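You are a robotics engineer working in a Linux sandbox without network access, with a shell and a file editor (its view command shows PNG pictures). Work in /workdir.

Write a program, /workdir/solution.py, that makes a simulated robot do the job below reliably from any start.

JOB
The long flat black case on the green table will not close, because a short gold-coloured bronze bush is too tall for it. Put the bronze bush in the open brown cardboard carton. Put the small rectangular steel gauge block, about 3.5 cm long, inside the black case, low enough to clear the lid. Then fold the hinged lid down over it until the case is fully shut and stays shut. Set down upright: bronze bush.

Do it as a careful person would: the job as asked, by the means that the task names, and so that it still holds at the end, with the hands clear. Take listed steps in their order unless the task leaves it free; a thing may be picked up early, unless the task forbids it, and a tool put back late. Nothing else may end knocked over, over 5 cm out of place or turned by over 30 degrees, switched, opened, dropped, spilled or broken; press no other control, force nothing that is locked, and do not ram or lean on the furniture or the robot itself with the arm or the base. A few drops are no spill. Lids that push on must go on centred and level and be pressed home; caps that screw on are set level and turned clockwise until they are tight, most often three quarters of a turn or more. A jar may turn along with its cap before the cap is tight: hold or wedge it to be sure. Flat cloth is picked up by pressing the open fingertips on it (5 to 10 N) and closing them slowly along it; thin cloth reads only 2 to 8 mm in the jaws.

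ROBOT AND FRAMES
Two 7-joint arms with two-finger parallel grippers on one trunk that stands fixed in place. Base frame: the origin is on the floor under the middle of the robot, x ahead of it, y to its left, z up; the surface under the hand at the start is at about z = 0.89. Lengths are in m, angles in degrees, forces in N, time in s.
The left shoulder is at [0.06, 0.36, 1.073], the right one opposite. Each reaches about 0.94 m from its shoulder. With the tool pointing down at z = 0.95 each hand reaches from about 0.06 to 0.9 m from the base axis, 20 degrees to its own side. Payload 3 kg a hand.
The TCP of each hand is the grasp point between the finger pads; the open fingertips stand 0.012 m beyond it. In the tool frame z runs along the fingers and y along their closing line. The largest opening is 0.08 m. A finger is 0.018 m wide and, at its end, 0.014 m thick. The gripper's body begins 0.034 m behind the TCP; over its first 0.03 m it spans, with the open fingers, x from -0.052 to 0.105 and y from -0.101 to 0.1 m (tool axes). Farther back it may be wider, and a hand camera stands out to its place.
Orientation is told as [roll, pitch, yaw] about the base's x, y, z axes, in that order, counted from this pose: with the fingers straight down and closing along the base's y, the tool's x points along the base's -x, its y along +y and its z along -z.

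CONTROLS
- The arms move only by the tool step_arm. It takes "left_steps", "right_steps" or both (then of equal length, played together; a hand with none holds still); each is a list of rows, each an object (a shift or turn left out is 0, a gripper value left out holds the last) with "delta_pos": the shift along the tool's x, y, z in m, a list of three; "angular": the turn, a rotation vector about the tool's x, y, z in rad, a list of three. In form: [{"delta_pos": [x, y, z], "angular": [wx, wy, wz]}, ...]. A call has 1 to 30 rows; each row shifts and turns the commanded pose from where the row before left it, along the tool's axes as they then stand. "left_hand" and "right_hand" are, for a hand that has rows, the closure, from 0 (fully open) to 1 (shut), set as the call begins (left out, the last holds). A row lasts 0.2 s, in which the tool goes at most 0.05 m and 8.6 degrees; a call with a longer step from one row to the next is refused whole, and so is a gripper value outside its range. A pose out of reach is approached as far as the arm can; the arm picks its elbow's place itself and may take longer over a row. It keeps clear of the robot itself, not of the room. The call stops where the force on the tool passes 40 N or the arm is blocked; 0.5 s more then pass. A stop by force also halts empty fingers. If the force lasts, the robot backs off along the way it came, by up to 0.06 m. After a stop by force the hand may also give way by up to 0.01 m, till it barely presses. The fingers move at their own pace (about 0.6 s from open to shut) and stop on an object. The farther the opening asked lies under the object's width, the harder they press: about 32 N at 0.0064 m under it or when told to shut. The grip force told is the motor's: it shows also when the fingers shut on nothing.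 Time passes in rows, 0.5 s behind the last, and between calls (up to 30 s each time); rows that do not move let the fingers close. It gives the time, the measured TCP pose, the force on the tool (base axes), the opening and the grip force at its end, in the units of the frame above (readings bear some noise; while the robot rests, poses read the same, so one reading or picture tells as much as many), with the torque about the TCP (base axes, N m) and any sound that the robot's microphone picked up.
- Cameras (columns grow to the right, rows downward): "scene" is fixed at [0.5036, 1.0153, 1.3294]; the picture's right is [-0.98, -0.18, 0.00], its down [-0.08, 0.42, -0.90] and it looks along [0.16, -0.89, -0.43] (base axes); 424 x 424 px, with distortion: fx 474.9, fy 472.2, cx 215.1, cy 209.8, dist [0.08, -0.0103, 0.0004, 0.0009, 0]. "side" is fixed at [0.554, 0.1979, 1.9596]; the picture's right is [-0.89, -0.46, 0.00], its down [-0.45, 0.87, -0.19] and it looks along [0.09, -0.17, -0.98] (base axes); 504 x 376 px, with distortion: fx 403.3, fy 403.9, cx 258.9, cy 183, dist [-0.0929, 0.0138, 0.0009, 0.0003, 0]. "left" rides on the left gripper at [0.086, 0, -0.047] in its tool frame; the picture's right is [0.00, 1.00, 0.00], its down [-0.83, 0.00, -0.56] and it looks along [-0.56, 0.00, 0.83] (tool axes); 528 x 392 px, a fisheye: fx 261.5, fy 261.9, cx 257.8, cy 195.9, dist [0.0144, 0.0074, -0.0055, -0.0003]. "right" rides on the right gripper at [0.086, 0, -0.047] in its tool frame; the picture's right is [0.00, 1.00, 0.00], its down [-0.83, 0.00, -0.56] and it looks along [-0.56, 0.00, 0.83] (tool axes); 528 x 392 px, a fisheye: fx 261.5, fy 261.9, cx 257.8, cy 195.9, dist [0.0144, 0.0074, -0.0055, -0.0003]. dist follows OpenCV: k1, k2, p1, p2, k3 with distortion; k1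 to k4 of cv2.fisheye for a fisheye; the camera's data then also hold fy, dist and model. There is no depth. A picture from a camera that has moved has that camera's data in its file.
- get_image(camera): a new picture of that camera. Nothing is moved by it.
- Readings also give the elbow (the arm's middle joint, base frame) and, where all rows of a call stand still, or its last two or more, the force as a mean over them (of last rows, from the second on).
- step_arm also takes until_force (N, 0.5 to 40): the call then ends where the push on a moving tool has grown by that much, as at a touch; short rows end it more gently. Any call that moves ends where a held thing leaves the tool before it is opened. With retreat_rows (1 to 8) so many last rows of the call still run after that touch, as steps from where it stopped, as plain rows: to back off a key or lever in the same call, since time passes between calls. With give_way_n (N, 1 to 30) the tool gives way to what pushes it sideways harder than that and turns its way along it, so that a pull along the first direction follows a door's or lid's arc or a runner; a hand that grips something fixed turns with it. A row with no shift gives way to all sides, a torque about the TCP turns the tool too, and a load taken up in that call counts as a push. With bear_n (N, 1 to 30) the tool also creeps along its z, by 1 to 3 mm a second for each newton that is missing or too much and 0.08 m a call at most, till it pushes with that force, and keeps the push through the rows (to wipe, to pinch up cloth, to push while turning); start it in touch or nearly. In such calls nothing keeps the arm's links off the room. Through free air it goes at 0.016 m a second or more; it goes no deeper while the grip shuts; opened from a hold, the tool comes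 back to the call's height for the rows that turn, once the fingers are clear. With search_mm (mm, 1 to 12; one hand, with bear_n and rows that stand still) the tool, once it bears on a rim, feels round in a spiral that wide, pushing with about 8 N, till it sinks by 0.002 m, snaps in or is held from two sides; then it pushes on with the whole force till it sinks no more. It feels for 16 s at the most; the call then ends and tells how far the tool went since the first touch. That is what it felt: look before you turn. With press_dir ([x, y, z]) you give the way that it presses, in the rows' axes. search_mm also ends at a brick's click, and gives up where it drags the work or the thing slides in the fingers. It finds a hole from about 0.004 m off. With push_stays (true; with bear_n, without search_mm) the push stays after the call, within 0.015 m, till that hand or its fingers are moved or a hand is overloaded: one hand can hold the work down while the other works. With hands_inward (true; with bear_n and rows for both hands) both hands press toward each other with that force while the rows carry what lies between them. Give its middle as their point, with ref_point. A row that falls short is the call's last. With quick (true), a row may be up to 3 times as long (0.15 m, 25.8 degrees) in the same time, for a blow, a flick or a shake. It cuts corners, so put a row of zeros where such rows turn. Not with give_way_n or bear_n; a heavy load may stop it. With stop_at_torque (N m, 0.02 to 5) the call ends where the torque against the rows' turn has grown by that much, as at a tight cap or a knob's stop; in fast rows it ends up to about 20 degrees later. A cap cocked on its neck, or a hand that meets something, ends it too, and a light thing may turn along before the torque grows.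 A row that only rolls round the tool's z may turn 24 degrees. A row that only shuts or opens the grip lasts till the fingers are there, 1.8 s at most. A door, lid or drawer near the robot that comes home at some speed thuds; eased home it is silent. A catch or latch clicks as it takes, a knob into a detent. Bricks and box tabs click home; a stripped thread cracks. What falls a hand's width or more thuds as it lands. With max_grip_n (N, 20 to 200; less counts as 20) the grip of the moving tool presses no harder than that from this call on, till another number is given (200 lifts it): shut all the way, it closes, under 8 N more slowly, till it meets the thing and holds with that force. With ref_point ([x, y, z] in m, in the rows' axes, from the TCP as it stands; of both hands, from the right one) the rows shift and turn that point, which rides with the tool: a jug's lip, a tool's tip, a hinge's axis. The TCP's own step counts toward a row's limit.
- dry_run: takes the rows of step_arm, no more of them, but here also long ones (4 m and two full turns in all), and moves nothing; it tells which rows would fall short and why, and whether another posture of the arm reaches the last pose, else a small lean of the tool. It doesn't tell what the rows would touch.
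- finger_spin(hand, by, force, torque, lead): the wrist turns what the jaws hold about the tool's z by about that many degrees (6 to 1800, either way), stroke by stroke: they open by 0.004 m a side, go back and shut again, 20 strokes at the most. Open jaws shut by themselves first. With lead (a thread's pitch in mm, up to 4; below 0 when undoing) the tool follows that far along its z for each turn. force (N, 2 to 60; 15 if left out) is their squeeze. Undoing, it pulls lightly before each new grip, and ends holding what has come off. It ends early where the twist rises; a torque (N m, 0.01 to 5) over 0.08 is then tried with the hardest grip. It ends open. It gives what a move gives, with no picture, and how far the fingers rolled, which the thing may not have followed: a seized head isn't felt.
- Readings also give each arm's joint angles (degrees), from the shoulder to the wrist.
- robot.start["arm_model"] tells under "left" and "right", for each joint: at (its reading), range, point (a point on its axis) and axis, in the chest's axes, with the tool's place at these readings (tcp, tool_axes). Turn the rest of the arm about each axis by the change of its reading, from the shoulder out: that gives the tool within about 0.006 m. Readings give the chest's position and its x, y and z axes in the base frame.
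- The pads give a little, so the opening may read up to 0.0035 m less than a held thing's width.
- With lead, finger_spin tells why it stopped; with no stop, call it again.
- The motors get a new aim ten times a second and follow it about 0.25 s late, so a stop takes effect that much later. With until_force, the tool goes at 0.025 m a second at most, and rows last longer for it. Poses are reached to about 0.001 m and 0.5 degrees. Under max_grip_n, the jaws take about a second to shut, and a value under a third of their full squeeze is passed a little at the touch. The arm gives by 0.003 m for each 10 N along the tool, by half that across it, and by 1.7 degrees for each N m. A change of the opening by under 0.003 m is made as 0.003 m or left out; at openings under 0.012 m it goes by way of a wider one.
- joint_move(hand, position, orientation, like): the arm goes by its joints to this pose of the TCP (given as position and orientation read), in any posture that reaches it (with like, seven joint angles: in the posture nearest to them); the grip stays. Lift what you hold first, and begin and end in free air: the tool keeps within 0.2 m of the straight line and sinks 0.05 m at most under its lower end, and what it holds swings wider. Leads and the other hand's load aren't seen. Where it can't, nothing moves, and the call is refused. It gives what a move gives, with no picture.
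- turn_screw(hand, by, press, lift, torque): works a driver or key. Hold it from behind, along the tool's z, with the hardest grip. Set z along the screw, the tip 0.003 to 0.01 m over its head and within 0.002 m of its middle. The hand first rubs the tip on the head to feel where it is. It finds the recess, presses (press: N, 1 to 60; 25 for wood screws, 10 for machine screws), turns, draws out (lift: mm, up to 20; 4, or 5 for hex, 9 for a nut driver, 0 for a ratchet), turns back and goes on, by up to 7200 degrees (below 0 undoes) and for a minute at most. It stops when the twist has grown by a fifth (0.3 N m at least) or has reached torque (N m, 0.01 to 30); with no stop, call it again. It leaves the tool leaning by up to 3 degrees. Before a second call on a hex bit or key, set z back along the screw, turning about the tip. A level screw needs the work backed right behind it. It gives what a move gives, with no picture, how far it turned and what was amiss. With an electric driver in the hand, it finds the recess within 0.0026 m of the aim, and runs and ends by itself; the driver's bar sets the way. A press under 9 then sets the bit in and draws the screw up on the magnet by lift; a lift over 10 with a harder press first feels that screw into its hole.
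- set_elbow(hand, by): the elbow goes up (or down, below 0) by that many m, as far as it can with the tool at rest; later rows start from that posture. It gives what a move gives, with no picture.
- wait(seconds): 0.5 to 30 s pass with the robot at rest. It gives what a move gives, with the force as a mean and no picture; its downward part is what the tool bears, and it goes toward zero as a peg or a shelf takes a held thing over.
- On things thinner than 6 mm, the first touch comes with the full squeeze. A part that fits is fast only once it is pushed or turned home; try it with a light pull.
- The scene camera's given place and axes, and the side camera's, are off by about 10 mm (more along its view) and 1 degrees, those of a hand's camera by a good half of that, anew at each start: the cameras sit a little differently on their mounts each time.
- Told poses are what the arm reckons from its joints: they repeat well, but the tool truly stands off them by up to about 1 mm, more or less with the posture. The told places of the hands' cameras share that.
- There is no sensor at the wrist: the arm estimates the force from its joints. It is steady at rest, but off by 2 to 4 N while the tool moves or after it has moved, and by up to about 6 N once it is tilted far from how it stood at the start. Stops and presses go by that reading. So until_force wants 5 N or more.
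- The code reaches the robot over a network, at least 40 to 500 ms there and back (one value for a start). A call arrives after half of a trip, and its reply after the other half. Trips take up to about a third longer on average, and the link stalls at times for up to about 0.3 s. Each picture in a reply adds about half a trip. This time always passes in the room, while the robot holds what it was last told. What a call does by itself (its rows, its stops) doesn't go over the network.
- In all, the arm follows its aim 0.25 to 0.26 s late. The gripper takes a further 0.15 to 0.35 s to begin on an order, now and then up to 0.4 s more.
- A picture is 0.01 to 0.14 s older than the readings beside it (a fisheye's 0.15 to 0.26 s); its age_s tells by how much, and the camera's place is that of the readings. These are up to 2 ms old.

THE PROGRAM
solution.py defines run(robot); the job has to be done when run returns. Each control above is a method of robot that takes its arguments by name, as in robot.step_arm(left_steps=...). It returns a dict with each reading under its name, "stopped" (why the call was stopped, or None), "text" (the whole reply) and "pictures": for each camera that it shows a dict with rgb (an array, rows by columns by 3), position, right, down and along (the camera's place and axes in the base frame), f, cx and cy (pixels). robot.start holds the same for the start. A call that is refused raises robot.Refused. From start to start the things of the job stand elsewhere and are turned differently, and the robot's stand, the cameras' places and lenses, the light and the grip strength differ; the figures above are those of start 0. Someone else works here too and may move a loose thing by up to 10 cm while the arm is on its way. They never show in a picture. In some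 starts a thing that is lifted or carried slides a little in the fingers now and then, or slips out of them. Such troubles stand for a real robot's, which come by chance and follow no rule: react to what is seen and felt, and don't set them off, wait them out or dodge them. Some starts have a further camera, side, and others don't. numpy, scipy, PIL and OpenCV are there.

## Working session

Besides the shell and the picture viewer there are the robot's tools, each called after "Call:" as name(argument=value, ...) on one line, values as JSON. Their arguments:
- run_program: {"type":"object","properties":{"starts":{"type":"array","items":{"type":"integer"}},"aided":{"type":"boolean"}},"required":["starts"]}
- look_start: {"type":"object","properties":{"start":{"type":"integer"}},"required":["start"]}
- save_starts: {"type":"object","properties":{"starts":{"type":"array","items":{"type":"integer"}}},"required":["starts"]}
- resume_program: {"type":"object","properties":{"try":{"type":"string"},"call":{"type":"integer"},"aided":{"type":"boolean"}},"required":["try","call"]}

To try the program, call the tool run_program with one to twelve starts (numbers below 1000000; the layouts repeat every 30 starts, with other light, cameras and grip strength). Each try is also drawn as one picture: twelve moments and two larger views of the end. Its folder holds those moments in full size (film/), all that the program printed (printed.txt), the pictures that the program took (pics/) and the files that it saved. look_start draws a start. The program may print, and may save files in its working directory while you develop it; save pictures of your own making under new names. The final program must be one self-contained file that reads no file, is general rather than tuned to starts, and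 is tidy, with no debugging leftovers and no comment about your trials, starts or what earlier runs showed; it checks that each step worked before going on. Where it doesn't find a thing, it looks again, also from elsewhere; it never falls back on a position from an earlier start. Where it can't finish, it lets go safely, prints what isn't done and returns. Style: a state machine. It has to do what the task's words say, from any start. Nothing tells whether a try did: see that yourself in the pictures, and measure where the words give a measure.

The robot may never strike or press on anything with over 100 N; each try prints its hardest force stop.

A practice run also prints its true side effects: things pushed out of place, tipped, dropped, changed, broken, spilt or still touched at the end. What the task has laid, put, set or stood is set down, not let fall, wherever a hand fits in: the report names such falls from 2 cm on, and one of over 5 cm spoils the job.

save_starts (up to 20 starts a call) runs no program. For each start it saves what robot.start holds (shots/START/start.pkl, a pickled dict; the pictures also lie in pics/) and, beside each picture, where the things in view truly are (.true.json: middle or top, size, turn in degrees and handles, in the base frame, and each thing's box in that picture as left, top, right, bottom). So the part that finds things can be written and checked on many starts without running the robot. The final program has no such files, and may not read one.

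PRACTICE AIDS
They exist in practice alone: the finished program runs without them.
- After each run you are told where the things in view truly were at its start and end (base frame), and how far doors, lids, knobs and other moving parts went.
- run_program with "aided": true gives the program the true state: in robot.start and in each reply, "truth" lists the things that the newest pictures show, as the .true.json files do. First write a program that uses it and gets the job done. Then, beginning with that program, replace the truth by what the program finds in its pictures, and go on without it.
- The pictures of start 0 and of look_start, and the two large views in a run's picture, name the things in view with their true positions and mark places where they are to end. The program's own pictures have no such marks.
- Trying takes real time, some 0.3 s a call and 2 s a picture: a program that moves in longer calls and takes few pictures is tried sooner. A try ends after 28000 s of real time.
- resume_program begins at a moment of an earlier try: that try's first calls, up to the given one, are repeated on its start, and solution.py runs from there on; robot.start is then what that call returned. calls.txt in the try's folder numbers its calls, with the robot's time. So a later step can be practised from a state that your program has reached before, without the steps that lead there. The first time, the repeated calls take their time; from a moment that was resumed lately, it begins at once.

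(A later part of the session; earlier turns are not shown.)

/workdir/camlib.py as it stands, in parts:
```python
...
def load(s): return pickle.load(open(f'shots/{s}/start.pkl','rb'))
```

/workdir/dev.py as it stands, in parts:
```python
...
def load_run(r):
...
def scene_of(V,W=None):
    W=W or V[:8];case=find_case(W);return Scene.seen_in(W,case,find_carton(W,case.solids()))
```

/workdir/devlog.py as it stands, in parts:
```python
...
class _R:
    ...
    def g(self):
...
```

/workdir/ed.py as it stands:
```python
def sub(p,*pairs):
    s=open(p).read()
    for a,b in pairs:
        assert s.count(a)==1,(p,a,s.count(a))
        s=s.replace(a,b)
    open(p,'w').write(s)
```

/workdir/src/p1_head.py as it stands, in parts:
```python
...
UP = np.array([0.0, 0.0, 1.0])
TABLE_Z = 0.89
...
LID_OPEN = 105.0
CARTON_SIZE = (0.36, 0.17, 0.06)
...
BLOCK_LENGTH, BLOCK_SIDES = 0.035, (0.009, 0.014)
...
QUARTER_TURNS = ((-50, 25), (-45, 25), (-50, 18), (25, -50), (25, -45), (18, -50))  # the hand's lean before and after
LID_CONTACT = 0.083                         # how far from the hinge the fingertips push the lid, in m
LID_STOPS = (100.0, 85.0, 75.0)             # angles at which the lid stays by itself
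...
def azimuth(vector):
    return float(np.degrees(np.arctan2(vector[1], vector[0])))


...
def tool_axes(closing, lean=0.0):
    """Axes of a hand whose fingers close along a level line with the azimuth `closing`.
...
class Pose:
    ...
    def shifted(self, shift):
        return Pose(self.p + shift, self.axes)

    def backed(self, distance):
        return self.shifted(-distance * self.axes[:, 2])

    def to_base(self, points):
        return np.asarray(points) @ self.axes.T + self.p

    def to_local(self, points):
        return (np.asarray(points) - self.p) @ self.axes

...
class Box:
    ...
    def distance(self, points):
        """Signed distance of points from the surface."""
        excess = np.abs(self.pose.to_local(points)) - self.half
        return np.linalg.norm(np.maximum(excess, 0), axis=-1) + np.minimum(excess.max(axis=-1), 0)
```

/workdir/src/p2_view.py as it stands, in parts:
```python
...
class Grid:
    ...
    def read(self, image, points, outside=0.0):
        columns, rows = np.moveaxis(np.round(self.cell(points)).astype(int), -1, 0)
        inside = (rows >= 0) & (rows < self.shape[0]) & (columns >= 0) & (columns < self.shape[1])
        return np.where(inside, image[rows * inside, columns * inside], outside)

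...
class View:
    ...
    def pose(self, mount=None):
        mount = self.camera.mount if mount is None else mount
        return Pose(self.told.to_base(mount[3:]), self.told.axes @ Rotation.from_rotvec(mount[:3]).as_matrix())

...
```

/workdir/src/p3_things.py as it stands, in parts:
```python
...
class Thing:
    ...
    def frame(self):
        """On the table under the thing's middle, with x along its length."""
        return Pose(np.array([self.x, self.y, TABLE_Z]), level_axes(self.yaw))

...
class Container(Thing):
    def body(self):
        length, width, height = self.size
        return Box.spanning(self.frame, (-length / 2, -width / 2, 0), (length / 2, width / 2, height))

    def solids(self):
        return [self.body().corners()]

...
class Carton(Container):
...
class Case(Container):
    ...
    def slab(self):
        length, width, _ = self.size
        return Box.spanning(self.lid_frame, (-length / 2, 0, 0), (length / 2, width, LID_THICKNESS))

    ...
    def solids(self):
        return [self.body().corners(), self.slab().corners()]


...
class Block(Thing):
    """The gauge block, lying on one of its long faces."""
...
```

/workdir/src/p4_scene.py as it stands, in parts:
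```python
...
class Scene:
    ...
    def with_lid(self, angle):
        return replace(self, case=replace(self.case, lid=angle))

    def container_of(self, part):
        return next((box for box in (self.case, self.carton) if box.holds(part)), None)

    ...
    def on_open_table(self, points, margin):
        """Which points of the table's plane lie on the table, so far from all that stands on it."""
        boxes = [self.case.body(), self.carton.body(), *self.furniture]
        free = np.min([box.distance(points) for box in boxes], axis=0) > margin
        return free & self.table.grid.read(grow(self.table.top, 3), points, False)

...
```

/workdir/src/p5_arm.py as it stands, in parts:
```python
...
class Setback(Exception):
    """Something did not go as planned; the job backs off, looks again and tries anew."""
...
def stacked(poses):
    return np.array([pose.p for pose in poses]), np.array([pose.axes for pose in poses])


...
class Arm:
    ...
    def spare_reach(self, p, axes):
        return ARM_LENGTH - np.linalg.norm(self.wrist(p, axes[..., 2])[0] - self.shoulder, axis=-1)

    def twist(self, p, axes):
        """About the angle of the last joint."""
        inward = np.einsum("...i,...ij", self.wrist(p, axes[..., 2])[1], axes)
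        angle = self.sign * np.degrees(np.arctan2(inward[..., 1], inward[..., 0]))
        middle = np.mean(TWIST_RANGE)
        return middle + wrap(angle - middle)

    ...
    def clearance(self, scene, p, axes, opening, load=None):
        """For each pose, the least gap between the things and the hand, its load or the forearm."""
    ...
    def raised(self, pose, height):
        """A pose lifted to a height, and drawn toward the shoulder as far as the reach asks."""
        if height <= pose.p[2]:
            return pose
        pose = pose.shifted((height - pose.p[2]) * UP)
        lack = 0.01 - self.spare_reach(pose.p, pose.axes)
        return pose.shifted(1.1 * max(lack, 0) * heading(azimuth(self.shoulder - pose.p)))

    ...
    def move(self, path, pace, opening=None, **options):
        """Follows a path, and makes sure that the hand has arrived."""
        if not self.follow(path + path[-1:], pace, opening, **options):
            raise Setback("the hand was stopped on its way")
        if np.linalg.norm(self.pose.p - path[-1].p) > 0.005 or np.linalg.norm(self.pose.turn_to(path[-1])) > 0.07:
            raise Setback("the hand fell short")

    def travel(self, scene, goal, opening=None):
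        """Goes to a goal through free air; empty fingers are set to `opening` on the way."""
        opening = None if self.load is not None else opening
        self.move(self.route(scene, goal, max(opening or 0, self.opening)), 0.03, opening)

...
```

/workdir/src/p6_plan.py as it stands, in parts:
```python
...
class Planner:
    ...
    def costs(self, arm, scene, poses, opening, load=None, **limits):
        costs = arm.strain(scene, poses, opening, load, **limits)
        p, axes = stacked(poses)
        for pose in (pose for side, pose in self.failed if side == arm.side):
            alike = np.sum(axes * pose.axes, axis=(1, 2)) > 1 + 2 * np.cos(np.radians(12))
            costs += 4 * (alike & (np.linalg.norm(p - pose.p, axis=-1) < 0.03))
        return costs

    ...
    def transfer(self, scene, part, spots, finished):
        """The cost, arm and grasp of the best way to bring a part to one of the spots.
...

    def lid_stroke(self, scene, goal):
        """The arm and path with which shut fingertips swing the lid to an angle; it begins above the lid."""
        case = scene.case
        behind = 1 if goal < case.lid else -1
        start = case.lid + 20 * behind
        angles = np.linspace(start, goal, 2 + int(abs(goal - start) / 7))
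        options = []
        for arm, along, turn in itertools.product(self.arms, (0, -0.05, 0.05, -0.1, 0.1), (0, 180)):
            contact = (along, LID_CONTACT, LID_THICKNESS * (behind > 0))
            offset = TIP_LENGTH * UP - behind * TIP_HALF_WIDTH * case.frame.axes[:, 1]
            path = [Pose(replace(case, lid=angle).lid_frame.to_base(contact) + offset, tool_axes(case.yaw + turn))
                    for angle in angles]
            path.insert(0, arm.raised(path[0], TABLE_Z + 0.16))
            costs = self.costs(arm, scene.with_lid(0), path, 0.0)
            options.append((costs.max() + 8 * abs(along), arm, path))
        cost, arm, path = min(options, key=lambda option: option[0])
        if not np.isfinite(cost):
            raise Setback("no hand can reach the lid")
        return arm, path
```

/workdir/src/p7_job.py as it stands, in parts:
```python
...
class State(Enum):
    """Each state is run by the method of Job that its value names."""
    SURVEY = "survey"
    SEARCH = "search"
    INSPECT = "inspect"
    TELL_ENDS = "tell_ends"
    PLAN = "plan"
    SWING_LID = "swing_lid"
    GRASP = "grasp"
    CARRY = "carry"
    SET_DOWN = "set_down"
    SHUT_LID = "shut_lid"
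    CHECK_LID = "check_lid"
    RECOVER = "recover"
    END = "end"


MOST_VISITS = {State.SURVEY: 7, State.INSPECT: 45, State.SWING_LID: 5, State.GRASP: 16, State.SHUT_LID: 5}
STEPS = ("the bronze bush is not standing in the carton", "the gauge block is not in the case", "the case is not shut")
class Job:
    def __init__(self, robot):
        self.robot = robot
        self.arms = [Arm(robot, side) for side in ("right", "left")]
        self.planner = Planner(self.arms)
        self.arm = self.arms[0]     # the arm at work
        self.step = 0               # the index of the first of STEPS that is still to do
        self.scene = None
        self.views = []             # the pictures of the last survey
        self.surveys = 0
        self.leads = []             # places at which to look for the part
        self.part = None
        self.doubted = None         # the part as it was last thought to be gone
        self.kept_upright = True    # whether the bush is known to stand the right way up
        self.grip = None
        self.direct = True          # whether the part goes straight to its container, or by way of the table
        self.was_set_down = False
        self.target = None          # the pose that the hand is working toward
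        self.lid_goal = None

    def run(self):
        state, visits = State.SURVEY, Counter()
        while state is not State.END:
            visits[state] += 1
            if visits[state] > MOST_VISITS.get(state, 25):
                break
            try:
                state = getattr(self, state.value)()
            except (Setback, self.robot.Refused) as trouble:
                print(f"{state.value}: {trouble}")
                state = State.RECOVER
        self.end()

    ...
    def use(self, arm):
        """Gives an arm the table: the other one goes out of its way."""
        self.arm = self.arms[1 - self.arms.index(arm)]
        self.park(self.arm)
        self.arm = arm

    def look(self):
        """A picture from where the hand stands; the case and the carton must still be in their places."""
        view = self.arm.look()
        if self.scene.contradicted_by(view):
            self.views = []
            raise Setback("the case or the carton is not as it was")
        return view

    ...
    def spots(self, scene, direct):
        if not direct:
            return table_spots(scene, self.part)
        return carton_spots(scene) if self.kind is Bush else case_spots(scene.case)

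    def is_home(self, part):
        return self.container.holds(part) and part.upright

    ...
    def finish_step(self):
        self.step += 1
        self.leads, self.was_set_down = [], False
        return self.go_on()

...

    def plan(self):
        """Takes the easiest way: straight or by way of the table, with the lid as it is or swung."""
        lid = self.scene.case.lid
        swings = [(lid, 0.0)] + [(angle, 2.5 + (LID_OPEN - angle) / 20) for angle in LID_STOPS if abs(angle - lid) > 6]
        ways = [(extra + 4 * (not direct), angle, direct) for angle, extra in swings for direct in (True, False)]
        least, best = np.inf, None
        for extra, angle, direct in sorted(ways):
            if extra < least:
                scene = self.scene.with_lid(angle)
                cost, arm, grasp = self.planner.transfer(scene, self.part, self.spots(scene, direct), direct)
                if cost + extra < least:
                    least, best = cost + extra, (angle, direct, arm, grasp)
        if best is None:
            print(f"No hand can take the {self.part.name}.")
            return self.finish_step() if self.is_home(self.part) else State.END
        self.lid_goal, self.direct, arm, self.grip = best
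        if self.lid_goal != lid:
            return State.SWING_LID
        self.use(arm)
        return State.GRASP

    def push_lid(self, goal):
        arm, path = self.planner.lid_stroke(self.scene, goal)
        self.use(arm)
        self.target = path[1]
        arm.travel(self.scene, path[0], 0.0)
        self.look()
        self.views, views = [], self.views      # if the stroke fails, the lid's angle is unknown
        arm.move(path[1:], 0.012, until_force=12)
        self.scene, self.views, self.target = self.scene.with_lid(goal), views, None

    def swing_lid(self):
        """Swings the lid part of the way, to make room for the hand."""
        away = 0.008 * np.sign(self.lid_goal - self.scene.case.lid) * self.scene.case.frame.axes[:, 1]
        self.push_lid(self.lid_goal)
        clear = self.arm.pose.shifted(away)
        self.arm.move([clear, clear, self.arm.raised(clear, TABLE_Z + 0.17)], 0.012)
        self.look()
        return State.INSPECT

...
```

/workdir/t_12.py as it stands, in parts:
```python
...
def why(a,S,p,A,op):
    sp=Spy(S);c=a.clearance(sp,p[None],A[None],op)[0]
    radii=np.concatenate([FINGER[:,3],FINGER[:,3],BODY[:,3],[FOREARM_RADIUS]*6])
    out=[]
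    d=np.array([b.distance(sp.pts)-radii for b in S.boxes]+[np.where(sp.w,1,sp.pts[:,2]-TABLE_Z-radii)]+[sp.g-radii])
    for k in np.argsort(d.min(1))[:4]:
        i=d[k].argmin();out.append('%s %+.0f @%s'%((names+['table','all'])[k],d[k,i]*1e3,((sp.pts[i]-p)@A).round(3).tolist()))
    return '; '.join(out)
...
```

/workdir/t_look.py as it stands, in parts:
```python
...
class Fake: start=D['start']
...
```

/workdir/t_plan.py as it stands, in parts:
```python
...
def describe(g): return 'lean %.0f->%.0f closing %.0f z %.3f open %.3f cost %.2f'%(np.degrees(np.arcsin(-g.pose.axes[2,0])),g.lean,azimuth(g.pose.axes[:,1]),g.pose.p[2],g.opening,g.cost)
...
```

View /tmp/e.png

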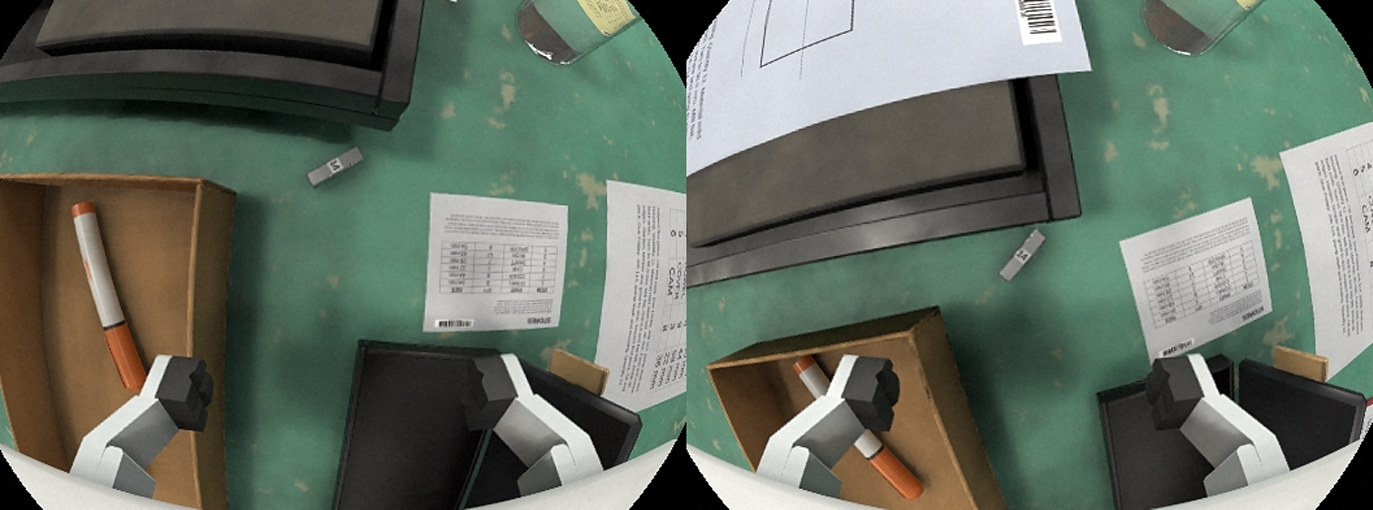

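```bash
cd /workdir && cat t_12.py | head -30; cat > t_18b.py <<'E'
from t_12 import *
V,D=load_run('008_start48');S0=scene_of(V);J=Job(Fake(D['start']))
blk=Block(0.899,0.025,130)
for lid in (105,75):
  S=S0.with_lid(lid)
  for a in J.arms:
    P=[];meta=[]
    for lean,c,roll,along in itertools.product((-60,-56,-53,-50,-47,-44,-40,-35,-30),range(200,340,6),(-30,-24,-18,-12,-6,0,6,12,18,24,30),(-.013,0,.013)):
        A=tool_axes(c,lean)@Rotation.from_euler('x',roll,degrees=True).as_matrix()
        tips=np.array([(x,y,0.012) for x in(-.009,.009) for y in (-.014,.014)])@A.T
        low=tips[np.argsort(tips[:,2])[:2]].mean(0) if roll==0 else tips[np.argmin(tips[:,2])]
        p=blk.frame.to_base((along,0,0.014))-low
        if a.spare_reach(p,A)>-0.002: P.append(Pose(p,A));meta.append((lean,c,roll,along))
    if not P: continue
    p,A=stacked(P);g=a.clearance(S,p,A,0.0)
    for k in np.argsort(-g)[:8]: print(lid,a.side,meta[k],'gap %.1f reach %.0f tw %.0f'%(g[k]*1e3,a.spare_reach(p[k],A[k])*1e3,a.twist(p[k],A[k])),why(a,S,p[k],A[k],0.))
    k=max((k for k in range(len(P)) if meta[k][2]==0),key=lambda k:g[k]);print('  no roll',meta[k],g[k],a.spare_reach(p[k],A[k]))
E
python3 t_18b.py
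```

```text
from t_plan import *
if __name__=="__main__":
 f="data/s12.pkl"
 V,cams,T=load_cal(f);W=V[:8];J=Job(Fake(pickle.load(open(f,'rb'))[1]))
 case=find_case(W);S=Scene.seen_in(W,case,find_carton(W,case.solids()))
names=['cw']*4+['slab','tab']+['kw']*4+['traytop','traybase']
class Spy:
    def __init__(s,S): s.S=S
    def gaps(s,pts,w):
        s.pts=pts[0];s.g=s.S.gaps(pts,w)[0];s.w=w;return s.g[None]
def why(a,S,p,A,op):
    sp=Spy(S);c=a.clearance(sp,p[None],A[None],op)[0]
    radii=np.concatenate([FINGER[:,3],FINGER[:,3],BODY[:,3],[FOREARM_RADIUS]*6])
    out=[]
    d=np.array([b.distance(sp.pts)-radii for b in S.boxes]+[np.where(sp.w,1,sp.pts[:,2]-TABLE_Z-radii)]+[sp.g-radii])
    for k in np.argsort(d.min(1))[:4]:
        i=d[k].argmin();out.append('%s %+.0f @%s'%((names+['table','all'])[k],d[k,i]*1e3,((sp.pts[i]-p)@A).round(3).tolist()))
    return '; '.join(out)
if __name__=='__main__':
  a=J.arms[1]
  for lean in (-56,-50,-44):
    for c in (84,92,100):
        A=tool_axes(c+180,lean)
        p=np.array([0.924,0.032,TABLE_Z+TIP_GAP+tip_drop(lean)])-0.003*heading(c-90)
        print(lean,c,'%.0f'%(a.spare_reach(p,A)*1e3),why(a,S,p,A,0.048))
  import json
  print(json.dumps(a.robot.start['arm_model']['left'],default=lambda x:np.round(x,4).tolist()))
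  print()
  for lean in (-50,-48,-47,-46,-45,-44):
    for c in (82,86,89,93):
105 right (-40, 230, 30, 0.013) gap 0.2 reach -2 tw -109 kw +0 @[-0.009, -0.036, -0.046]; all +0 @[-0.009, -0.036, -0.046]; kw +5 @[-0.009, -0.036, -0.046]; slab +8 @[-0.032, 0.183, -0.336]
105 right (-47, 230, 30, 0) gap -1.1 reach -1 tw -106 kw -1 @[-0.009, -0.036, -0.046]; all -1 @[-0.009, -0.036, -0.046]; kw -0 @[-0.009, -0.054, -0.046]; slab +1 @[-0.018, 0.18, -0.339]
105 right (-44, 242, 24, 0) gap -2.2 reach -2 tw -122 slab -2 @[-0.015, 0.147, -0.274]; all -2 @[-0.015, 0.147, -0.274]; kw +0 @[-0.009, -0.054, -0.046]; kw +1 @[-0.009, -0.054, -0.046]
105 right (-44, 230, 30, 0.013) gap -3.8 reach 0 tw -107 kw -4 @[-0.009, -0.036, -0.046]; all -4 @[-0.009, -0.036, -0.046]; kw +4 @[-0.009, -0.036, -0.046]; slab +7 @[-0.022, 0.182, -0.337]
105 right (-50, 230, 30, 0) gap -3.9 reach -0 tw -104 kw -4 @[-0.009, -0.036, -0.046]; all -4 @[-0.009, -0.036, -0.046]; kw -3 @[-0.009, -0.054, -0.046]; slab +1 @[-0.01, 0.18, -0.34]
105 right (-40, 236, 30, 0.013) gap -4.4 reach 2 tw -118 slab -4 @[-0.005, 0.146, -0.275]; all -4 @[-0.005, 0.146, -0.275]; kw +1 @[-0.009, -0.036, -0.046]; kw +8 @[-0.009, -0.036, -0.046]
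105 right (-44, 236, 30, 0.013) gap -4.5 reach 5 tw -116 slab -5 @[-0.046, 0.167, -0.344]; all -5 @[-0.046, 0.167, -0.344]; kw -3 @[-0.009, -0.036, -0.046]; kw +8 @[-0.009, -0.054, -0.046]
105 right (-47, 242, 24, 0) gap -4.5 reach 0 tw -120 slab -5 @[-0.059, 0.166, -0.343]; all -5 @[-0.059, 0.166, -0.343]; kw -3 @[-0.009, -0.054, -0.046]; kw +0 @[-0.009, -0.054, -0.046]
  no roll (-47, 266, 0, 0.013) -0.005761637984385264 -0.0018136843554441562
105 left (-30, 242, 30, 0.013) gap 12.3 reach 3 tw -165 all +12 @[0.004, -0.009, 0.007]; traytop +12 @[0.004, -0.009, 0.007]; table +13 @[-0.009, 0.09, -0.046]; kw +13 @[-0.009, -0.036, -0.046]
105 left (-30, 236, 30, 0.013) gap 11.0 reach 9 tw -171 kw +11 @[-0.042, -0.005, -0.053]; all +11 @[-0.042, -0.005, -0.053]; traytop +11 @[0.004, -0.009, 0.007]; kw +12 @[-0.009, -0.036, -0.046]
105 left (-35, 248, 30, 0.013) gap 10.3 reach 6 tw -155 kw +10 @[-0.009, -0.036, -0.046]; all +10 @[-0.009, -0.036, -0.046]; table +12 @[-0.009, 0.09, -0.046]; traytop +15 @[0.004, -0.009, 0.007]
105 left (-30, 248, 24, 0.013) gap 9.0 reach -1 tw -163 kw +9 @[-0.009, -0.036, -0.046]; all +9 @[-0.009, -0.036, -0.046]; kw +11 @[-0.009, -0.036, -0.046]; traytop +13 @[0.004, -0.009, 0.007]
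105 left (-35, 248, 24, 0) gap 8.1 reach -0 tw -159 all +8 @[0.004, -0.009, -0.0]; traytop +8 @[0.004, -0.009, -0.0]; kw +8 @[-0.009, -0.054, -0.046]; kw +9 @[-0.009, -0.054, -0.046]
105 left (-35, 242, 30, 0.013) gap 8.1 reach 14 tw -161 kw +8 @[-0.009, -0.036, -0.046]; all +8 @[-0.009, -0.036, -0.046]; table +12 @[-0.009, 0.09, -0.046]; kw +13 @[-0.009, -0.036, -0.046]
105 left (-40, 248, 30, 0) gap 8.0 reach 5 tw -150 kw +8 @[-0.009, -0.054, -0.046]; all +8 @[-0.009, -0.054, -0.046]; traytop +9 @[0.004, -0.009, 0.007]; table +11 @[-0.009, 0.09, -0.046]
105 left (-30, 242, 24, 0.013) gap 7.8 reach 5 tw -169 kw +8 @[-0.009, -0.036, -0.046]; all +8 @[-0.009, -0.036, -0.046]; kw +9 @[-0.009, -0.036, -0.046]; traytop +12 @[0.004, -0.009, 0.007]
  no roll (-40, 254, 0, -0.013) -0.004410966493994934 0.0038980049667798333
75 right (-47, 266, 0, 0.013) gap -5.8 reach -2 tw -134 kw -6 @[-0.009, -0.036, -0.046]; all -6 @[-0.009, -0.036, -0.046]; slab -5 @[-0.093, 0.106, -0.268]; kw -4 @[0.009, -0.09, -0.046]
75 right (-53, 242, 18, 0.013) gap -9.9 reach -2 tw -110 kw -10 @[-0.0, -0.023, -0.082]; all -10 @[-0.0, -0.023, -0.082]; slab -10 @[-0.032, 0.187, -0.333]; kw -5 @[-0.009, -0.09, -0.046]
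75 right (-44, 272, 0, 0.013) gap -9.9 reach -1 tw -144 slab -10 @[-0.027, 0.113, -0.208]; all -10 @[-0.027, 0.113, -0.208]; kw -9 @[-0.009, -0.054, -0.046]; kw +2 @[0.009, -0.09, -0.046]
75 right (-40, 284, -6, 0.013) gap -10.3 reach -2 tw -158 slab -10 @[-0.053, 0.103, -0.208]; all -10 @[-0.053, 0.103, -0.208]; kw -8 @[-0.009, -0.072, -0.046]; kw +5 @[0.009, -0.054, -0.046]
75 right (-44, 284, -12, 0.013) gap -10.7 reach 1 tw -149 kw -11 @[-0.0, -0.07, -0.082]; all -11 @[-0.0, -0.07, -0.082]; slab -10 @[-0.119, 0.077, -0.267]; kw +4 @[0.009, -0.054, -0.046]
75 right (-50, 266, 0, 0.013) gap -10.9 reach 2 tw -131 slab -11 @[-0.086, 0.108, -0.27]; all -11 @[-0.086, 0.108, -0.27]; kw -6 @[-0.009, -0.036, -0.046]; kw -3 @[0.009, -0.09, -0.046]
75 right (-50, 236, 24, 0.013) gap -10.9 reach -1 tw -108 kw -11 @[-0.009, -0.036, -0.046]; all -11 @[-0.009, -0.036, -0.046]; slab -11 @[-0.025, 0.185, -0.335]; kw +0 @[-0.009, -0.072, -0.046]
75 right (-50, 278, -18, 0.013) gap -11.2 reach -1 tw -132 kw -11 @[-0.009, -0.054, -0.046]; all -11 @[-0.009, -0.054, -0.046]; kw -6 @[0.009, -0.09, -0.046]; slab +4 @[-0.111, 0.175, -0.316]
  no roll (-47, 266, 0, 0.013) -0.005761637984385264 -0.0018136843554441562
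75 left (-30, 236, 30, 0.013) gap 11.0 reach 9 tw -171 kw +11 @[-0.042, -0.005, -0.053]; all +11 @[-0.042, -0.005, -0.053]; traytop +11 @[0.004, -0.009, 0.007]; kw +12 @[-0.009, -0.036, -0.046]
75 left (-30, 242, 30, 0.013) gap 9.9 reach 3 tw -165 slab +10 @[-0.0, 0.07, -0.118]; all +10 @[-0.0, 0.07, -0.118]; traytop +12 @[0.004, -0.009, 0.007]; table +13 @[-0.009, 0.09, -0.046]
75 left (-30, 248, 24, 0.013) gap 9.0 reach -1 tw -163 kw +9 @[-0.009, -0.036, -0.046]; all +9 @[-0.009, -0.036, -0.046]; kw +11 @[-0.009, -0.036, -0.046]; slab +12 @[0.0, 0.07, -0.118]
75 left (-35, 242, 30, 0.013) gap 8.1 reach 14 tw -161 kw +8 @[-0.009, -0.036, -0.046]; all +8 @[-0.009, -0.036, -0.046]; table +12 @[-0.009, 0.09, -0.046]; slab +13 @[0.0, 0.07, -0.118]
75 left (-30, 242, 24, 0.013) gap 7.8 reach 5 tw -169 kw +8 @[-0.009, -0.036, -0.046]; all +8 @[-0.009, -0.036, -0.046]; kw +9 @[-0.009, -0.036, -0.046]; traytop +12 @[0.004, -0.009, 0.007]
75 left (-40, 242, 30, 0) gap 7.0 reach 12 tw -157 kw +7 @[-0.009, -0.054, -0.046]; all +7 @[-0.009, -0.054, -0.046]; slab +8 @[0.0, 0.07, -0.118]; traytop +8 @[0.004, -0.009, 0.007]
75 left (-35, 248, 24, 0) gap 6.9 reach -0 tw -159 slab +7 @[0.0, 0.07, -0.118]; all +7 @[0.0, 0.07, -0.118]; traytop +8 @[0.004, -0.009, -0.0]; kw +8 @[-0.009, -0.054, -0.046]
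75 left (-35, 254, 24, 0.013) gap 6.9 reach 5 tw -153 kw +7 @[-0.009, -0.036, -0.046]; all +7 @[-0.009, -0.036, -0.046]; slab +9 @[-0.0, 0.07, -0.118]; tab +12 @[-0.0, 0.07, -0.118]
  no roll (-40, 254, 0, -0.013) -0.004410966493994934 0.0038980049667798333
```

```bash
cd /workdir && cat > t_all.py <<'E'
from t_plan import *
import multiprocessing as mp,io,contextlib,os
def scenes():
    seen={}
    for r in sorted(glob.glob('runs/0*_start*/data.pkl')):
        r=r.split('/')[1]
        if r>='006' and r[:3]!='007': seen.setdefault(int(r[9:])%30,r)
    return [seen[k] for k in sorted(seen)]
def job(r):
    V,D=load_run(r);J=Job(Fake(D['start']));f=f'/tmp/scene_{r}.pkl'
    if not os.path.exists(f): pickle.dump(scene_of(V),open(f,'wb'))
    J.scene=pickle.load(open(f,'rb'));J.use=lambda a:setattr(J,'arm',a);J.T=D['views'][7]['truth'];return J
def plan(J,b):
    J.part=b
    with contextlib.redirect_stdout(io.StringIO()): st=J.plan()
    return st
def work(r):
    J=job(r);J.step=1;t=J.T['gauge block'];b=Block(*t['centre'][:2],t['yaw']+90);out=''
    st=plan(J,b)
    if st.name in('GRASP','SWING_LID'):
        S=J.scene.with_lid(J.lid_goal);c,a,g=J.planner.transfer(S,b,J.spots(S,J.direct),J.direct)
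        out='%s lid %.0f direct %d cost %.1f lean %.0f skew %.0f w %.0f'%(a.side,J.lid_goal,J.direct,c,g.lean,g.held.yaw-b.yaw,g.widths[0]*1e3+5)
        drop=g.pose.backed(0.04).p
    else: out=st.name;drop=b.frame.p
    rng=np.random.default_rng(1);bad=[]
    for k in range(int(sys.argv[1])):
        while True:
            p=drop+rng.normal(0,0.02,3);q=Block(p[0],p[1],rng.uniform(0,180),height=rng.choice(BLOCK_SIDES,p=(.7,.3)))
            if J.scene.on_open_table(q.solids()[0]*(1,1,0)+TABLE_Z*UP,0.0).all(): break
        if plan(J,q).name not in('GRASP','SWING_LID'): bad.append((round(q.x,3),round(q.y,3),round(q.yaw),q.height))
    print(r,int(r[9:])%30,t['centre'][:2],out,'| bad',len(bad),flush=True)
    return r,bad
if __name__=='__main__':
    pickle.dump(mp.Pool().map(work,scenes(),1),open('/tmp/bad.pkl','wb'))
E
time python3 t_all.py 10
```

```text
006_start0 0 [0.909, 0.204] left lid 105 direct 1 cost 2.2 lean -28 skew 16 w 9 | bad 0
008_start31 1 [0.734, -0.161] right lid 85 direct 1 cost 2.3 lean 25 skew 24 w 9 | bad 0
008_start33 3 [0.902, 0.113] left lid 105 direct 1 cost 3.3 lean -47 skew 0 w 35 | bad 0
009_start62 2 [0.787, 0.173] left lid 105 direct 1 cost 0.5 lean 18 skew 8 w 9 | bad 0
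010_start94 4 [0.912, 0.213] left lid 105 direct 1 cost 1.4 lean -35 skew 0 w 35 | bad 0
009_start65 5 [0.833, 0.116] left lid 105 direct 1 cost 0.8 lean 9 skew 0 w 35 | bad 0
010_start96 6 [0.859, 0.21] left lid 105 direct 1 cost 0.2 lean 18 skew 0 w 9 | bad 0
010_start98 8 [0.885, 0.271] left lid 105 direct 1 cost 2.6 lean 9 skew -16 w 9 | bad 1
009_start69 9 [0.864, 0.148] left lid 105 direct 1 cost 0.2 lean 18 skew 0 w 9 | bad 0
009_start70 10 [0.835, 0.081] left lid 105 direct 1 cost 0.2 lean 18 skew 0 w 9 | bad 0
008_start41 11 [0.632, -0.492] right lid 105 direct 1 cost 0.2 lean 0 skew 0 w 9 | bad 0
008_start42 12 [0.924, 0.032] left lid 105 direct 1 cost 8.6 lean -47 skew 0 w 35 | bad 0
008_start43 13 [0.794, 0.037] right lid 105 direct 1 cost 1.8 lean 18 skew 24 w 9 | bad 0
010_start104 14 [0.714, 0.044] right lid 105 direct 1 cost 0.3 lean 0 skew 0 w 9 | bad 0
009_start75 15 [0.868, 0.131] left lid 105 direct 1 cost 1.0 lean 25 skew 0 w 35 | bad 0
008_start46 16 [0.898, -0.171] right lid 105 direct 1 cost 6.1 lean -47 skew 40 w 9 | bad 0
009_start77 17 [0.719, 0.208] left lid 105 direct 1 cost 1.0 lean 18 skew 0 w 35 | bad 0
008_start48 18 [0.899, 0.025] END | bad 10
010_start109 19 [0.807, 0.216] left lid 105 direct 1 cost 0.5 lean 9 skew 0 w 35 | bad 0
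009_start80 20 [0.822, 0.111] left lid 105 direct 1 cost 0.2 lean 9 skew 8 w 9 | bad 0
010_start112 22 [0.71, -0.018] left lid 105 direct 1 cost 0.1 lean 9 skew 0 w 9 | bad 0
008_start55 25 [0.756, -0.249] right lid 105 direct 1 cost 3.3 lean -35 skew 0 w 35 | bad 0
010_start118 28 [0.852, 0.159] left lid 105 direct 1 cost 0.2 lean 18 skew 0 w 9 | bad 0
010_start116 26 [0.869, 0.185] left lid 105 direct 1 cost 1.5 lean 18 skew -24 w 9 | bad 0
009_start89 29 [0.76, 0.067] left lid 105 direct 1 cost 0.0 lean 9 skew 0 w 9 | bad 0
real	3m18.781s
user	6m12.453s
sys	0m2.387s
```

```bash
cd /workdir && cat > t_18c.py <<'E'
from t_all import *
J=job('008_start48');J.step=1;S0=J.scene;b=Block(0.899,0.025,130);J.part=b
for c2 in (0.105,0.15,0.2):
  for s in (0.03,0.04,0.05,0.06,0.07):
    a=0.15;v=s/(1+a*a/c2**2);th=np.degrees(a*v/c2**2)
    m=S0.carton.frame.to_base((0,v,0));S=replace(S0,carton=Carton(m[0],m[1],S0.carton.yaw+th))
    c,arm,g=J.planner.transfer(S,b,J.spots(S,True),True)
    print(c2,s,'centre %.3f turn %.0f cost %.1f'%(v,th,c),arm and arm.side,g and describe(g),g and g.widths)
E
python3 t_18c.py
```

```text
0.105 0.03 centre 0.010 turn 8 cost inf None None None
0.105 0.04 centre 0.013 turn 10 cost 7.9 left lean -47->-47 closing -71 z 0.908 open 0.058 cost 3.29 (0.030000000000000002, np.float64(0.03990062647330979))
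0.105 0.05 centre 0.016 turn 13 cost 6.4 left lean -47->-47 closing -71 z 0.908 open 0.058 cost 3.29 (0.030000000000000002, np.float64(0.03990062647330979))
0.105 0.06 centre 0.020 turn 15 cost 5.5 left lean -35->-35 closing -100 z 0.908 open 0.062 cost 3.58 (0.003999999999999999, np.float64(0.0436765680820843))
0.105 0.07 centre 0.023 turn 18 cost 5.1 left lean -40->-40 closing -108 z 0.908 open 0.057 cost 2.77 (0.003999999999999999, np.float64(0.03865831534130125))
0.15 0.03 centre 0.015 turn 6 cost inf None None None
0.15 0.04 centre 0.020 turn 8 cost 7.6 left lean -47->-47 closing -71 z 0.908 open 0.058 cost 3.29 (0.030000000000000002, np.float64(0.03990062647330979))
0.15 0.05 centre 0.025 turn 10 cost 6.3 left lean -47->-47 closing -78 z 0.908 open 0.057 cost 3.55 (0.030000000000000002, np.float64(0.039128409815135476))
0.15 0.06 centre 0.030 turn 11 cost 5.7 left lean -35->-35 closing -100 z 0.908 open 0.062 cost 3.58 (0.003999999999999999, np.float64(0.0436765680820843))
0.15 0.07 centre 0.035 turn 13 cost 5.0 left lean -40->-40 closing -100 z 0.908 open 0.062 cost 3.77 (0.003999999999999999, np.float64(0.0436765680820843))
0.2 0.03 centre 0.019 turn 4 cost 31.6 left lean -50->-50 closing -71 z 0.908 open 0.058 cost 3.44 (0.030000000000000002, np.float64(0.03990062647330979))
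0.2 0.04 centre 0.026 turn 6 cost 7.4 left lean -47->-47 closing -71 z 0.908 open 0.058 cost 3.29 (0.030000000000000002, np.float64(0.03990062647330979))
0.2 0.05 centre 0.032 turn 7 cost 6.2 left lean -47->-47 closing -78 z 0.908 open 0.057 cost 3.55 (0.030000000000000002, np.float64(0.039128409815135476))
0.2 0.06 centre 0.038 turn 8 cost 5.8 left lean -40->-40 closing -108 z 0.908 open 0.057 cost 2.77 (0.003999999999999999, np.float64(0.03865831534130125))
0.2 0.07 centre 0.045 turn 10 cost 4.9 left lean -40->-40 closing -100 z 0.908 open 0.062 cost 3.77 (0.003999999999999999, np.float64(0.0436765680820843))
```

```bash
cd /workdir && python3 - <<'E'
from ed import sub
sub('src/p1_head.py',('''LID_CONTACT =''','''CARTON_PUSH, CARTON_LEVER = 0.05, 0.15      # how far the carton's end may be pushed aside, and how far out, in m
LID_CONTACT ='''))
sub('src/p4_scene.py',('''    def container_of(''','''    def with_carton_turned(self):
        """The scenes that a push at one end of the carton would give, where there is room for it."""
        table, others = self.table, (self.case.body(), self.case.slab(), *self.furniture)
        for end, side in itertools.product((-1, 1), repeat=2):
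            x, y, _ = self.carton.frame.to_base((0, side * CARTON_PUSH / 2, 0))
            carton = Carton(x, y, self.carton.yaw + end * side * np.degrees(CARTON_PUSH / CARTON_LEVER / 2))
            points = np.vstack([np.linspace(*pair, 15) for pair in itertools.combinations(carton.solids()[0], 2)])
            points = points[self.carton.body().distance(points) > 0.015]
            gaps = [box.distance(points) for box in others]
            gaps += [table.grid.read(distances, points) for distances in (table.small_things, table.bottles)]
            if np.min(gaps) > 0.005 and table.grid.read(table.top, points, False).all():
                yield replace(self, carton=carton)

    def container_of('''))
sub('src/p6_plan.py',('''    def lid_stroke(''','''    def carton_stroke(self, scene, after):
        """The arm and path with which shut fingertips push the carton's wall from inside, to give the later scene."""
        side = np.sign(scene.carton.frame.to_local(after.carton.frame.p)[1])
        end = np.sign(after.carton.yaw - scene.carton.yaw) * side
        place = (end * CARTON_LEVER, side * (CARTON_SIZE[1] / 2 - 0.037), CARTON_SIZE[2] - 0.006)
        options = []
        for arm, turn, lean in itertools.product(self.arms, range(0, 360, 90), (0, 12, -12, -24)):
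            first, last = (Pose(state.carton.frame.to_base(place), tool_axes(scene.carton.yaw + turn, lean))
                           for state in (scene, after))
            cost = self.costs(arm, scene, [first], 0.0) + self.costs(arm, after, [last], 0.0) + (lean / 20) ** 2
            options.append((cost[0], arm, [first, last.shifted(0.02 * side * after.carton.frame.axes[:, 1]), last]))
        cost, arm, path = min(options, key=lambda option: option[0])
        if not np.isfinite(cost):
            raise Setback("no hand can reach into the carton")
        return arm, path

    def lid_stroke('''))
s=open('src/p7_job.py').read()
def cut(s,a,b,new):
    i=s.index(a);j=s.index(b,i);return s[:i]+new+s[j:]
s=cut(s,'    def plan(','    def push_lid(','''    def plan(self):
        """Takes the easiest way: straight or by way of the table, and with the lid or the carton moved if need be."""
        now = self.scene
        openings = [(0.0, State.GRASP, now)]
        openings += [(2.5 + (LID_OPEN - angle) / 20, State.SWING_LID, now.with_lid(angle))
                     for angle in LID_STOPS if abs(angle - now.case.lid) > 6]
        if self.kind is Block and not self.carton_turned:
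            openings += [(10.0, State.TURN_CARTON, scene) for scene in now.with_carton_turned()]
        ways = [(extra + 4 * (not direct), direct, *way) for extra, *way in openings for direct in (True, False)]
        least, best = np.inf, None
        for extra, direct, state, scene in sorted(ways, key=lambda way: way[0]):
            if extra < least:
                cost, arm, grasp = self.planner.transfer(scene, self.part, self.spots(scene, direct), direct)
                if cost + extra < least:
                    least, best = cost + extra, (state, arm, scene, direct, grasp)
        if best is None:
            print(f"No hand can take the {self.part.name}.")
            return self.finish_step() if self.is_home(self.part) else State.END
        state, arm, self.wanted, self.direct, self.grip = best
        if state is State.GRASP:
            self.use(arm)
        return state

    def turn_carton(self):
        """Pushes one end of the carton a little aside, to make room for the hand."""
        arm, (inside, pushed, eased) = self.planner.carton_stroke(self.scene, self.wanted)
        self.use(arm)
        self.target = inside
        arm.travel(self.scene, arm.raised(inside, inside.p[2] + 0.045), 0.0)
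        self.look()
        arm.move([inside], 0.012, until_force=10)
        self.carton_turned, self.views = True, []
        arm.move([pushed], 0.004, until_force=15)
        self.scene, self.target = self.wanted, None
        arm.move([eased, eased, arm.raised(eased, eased.p[2] + 0.045)], 0.012)
        return State.SURVEY

''')
s=s.replace('''        away = 0.008 * np.sign(self.lid_goal - self.scene.case.lid) * self.scene.case.frame.axes[:, 1]
        self.push_lid(self.lid_goal)
''','''        away = 0.008 * np.sign(self.wanted.case.lid - self.scene.case.lid) * self.scene.case.frame.axes[:, 1]
        self.push_lid(self.wanted.case.lid)
''').replace('''        self.lid_goal = None
''','''        self.wanted = None          # the scene as it should be for the grasp
        self.carton_turned = False
''').replace('''    GRASP = "grasp"''','''    TURN_CARTON = "turn_carton"
    GRASP = "grasp"''')
s=s.replace('MOST_VISITS = {State.SURVEY: 7, State.INSPECT: 45, State.SWING_LID: 5, State.GRASP: 16, State.SHUT_LID: 5}','MOST_VISITS = {State.SURVEY: 9, State.INSPECT: 90, State.SWING_LID: 6, State.SHUT_LID: 5}').replace('MOST_VISITS.get(state, 25)','MOST_VISITS.get(state, 50)')
open('src/p7_job.py','w').write(s)
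E
sed -i 's/J.scene.with_lid(J.lid_goal)/J.wanted/; s/J.lid_goal/J.wanted.case.lid/g' t_all.py t_fall.py t_plan.py
cat > t_18d.py <<'E'
from t_all import *
for r in scenes():
    J=job(r);print(r,len(list(J.scene.with_carton_turned())),end='; ')
J=job('008_start48');J.step=1;t=time.time();print(plan(J,Block(0.899,0.025,130)),J.wanted.carton,time.time()-t)
a,path=J.planner.carton_stroke(J.scene,J.wanted);print(a.side,[(p.p.round(3),azimuth(p.axes[:,1]),p.axes[2,0]) for p in path])
E
python3 t_18d.py; ./build.sh dev
```

```text
006_start0 4; 008_start31 2; 009_start62 1; 008_start33 2; 010_start94 2; 009_start65 4; 010_start96 2; 010_start98 4; 009_start69 3; 009_start70 2; 008_start41 1; 008_start42 2; 008_start43 2; 010_start104 2; 009_start75 2; 008_start46 4; 009_start77 3; 008_start48 4; 010_start109 3; 009_start80 3; 010_start112 4; 008_start55 3; 010_start116 3; 010_start118 3; 009_start89 2; State.TURN_CARTON Carton(x=np.float64(0.6931916010939265), y=np.float64(0.18196573836886437), yaw=np.float64(12.549296585513721)) 2.3007326126098633
left [(array([0.842, 0.213, 0.944]), 93.0, np.float64(-0.20791169081775934)), (array([0.825, 0.281, 0.944]), 93.0, np.float64(-0.20791169081775934)), (array([0.829, 0.261, 0.944]), 93.0, np.float64(-0.20791169081775934))]
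1828 solution.py
```

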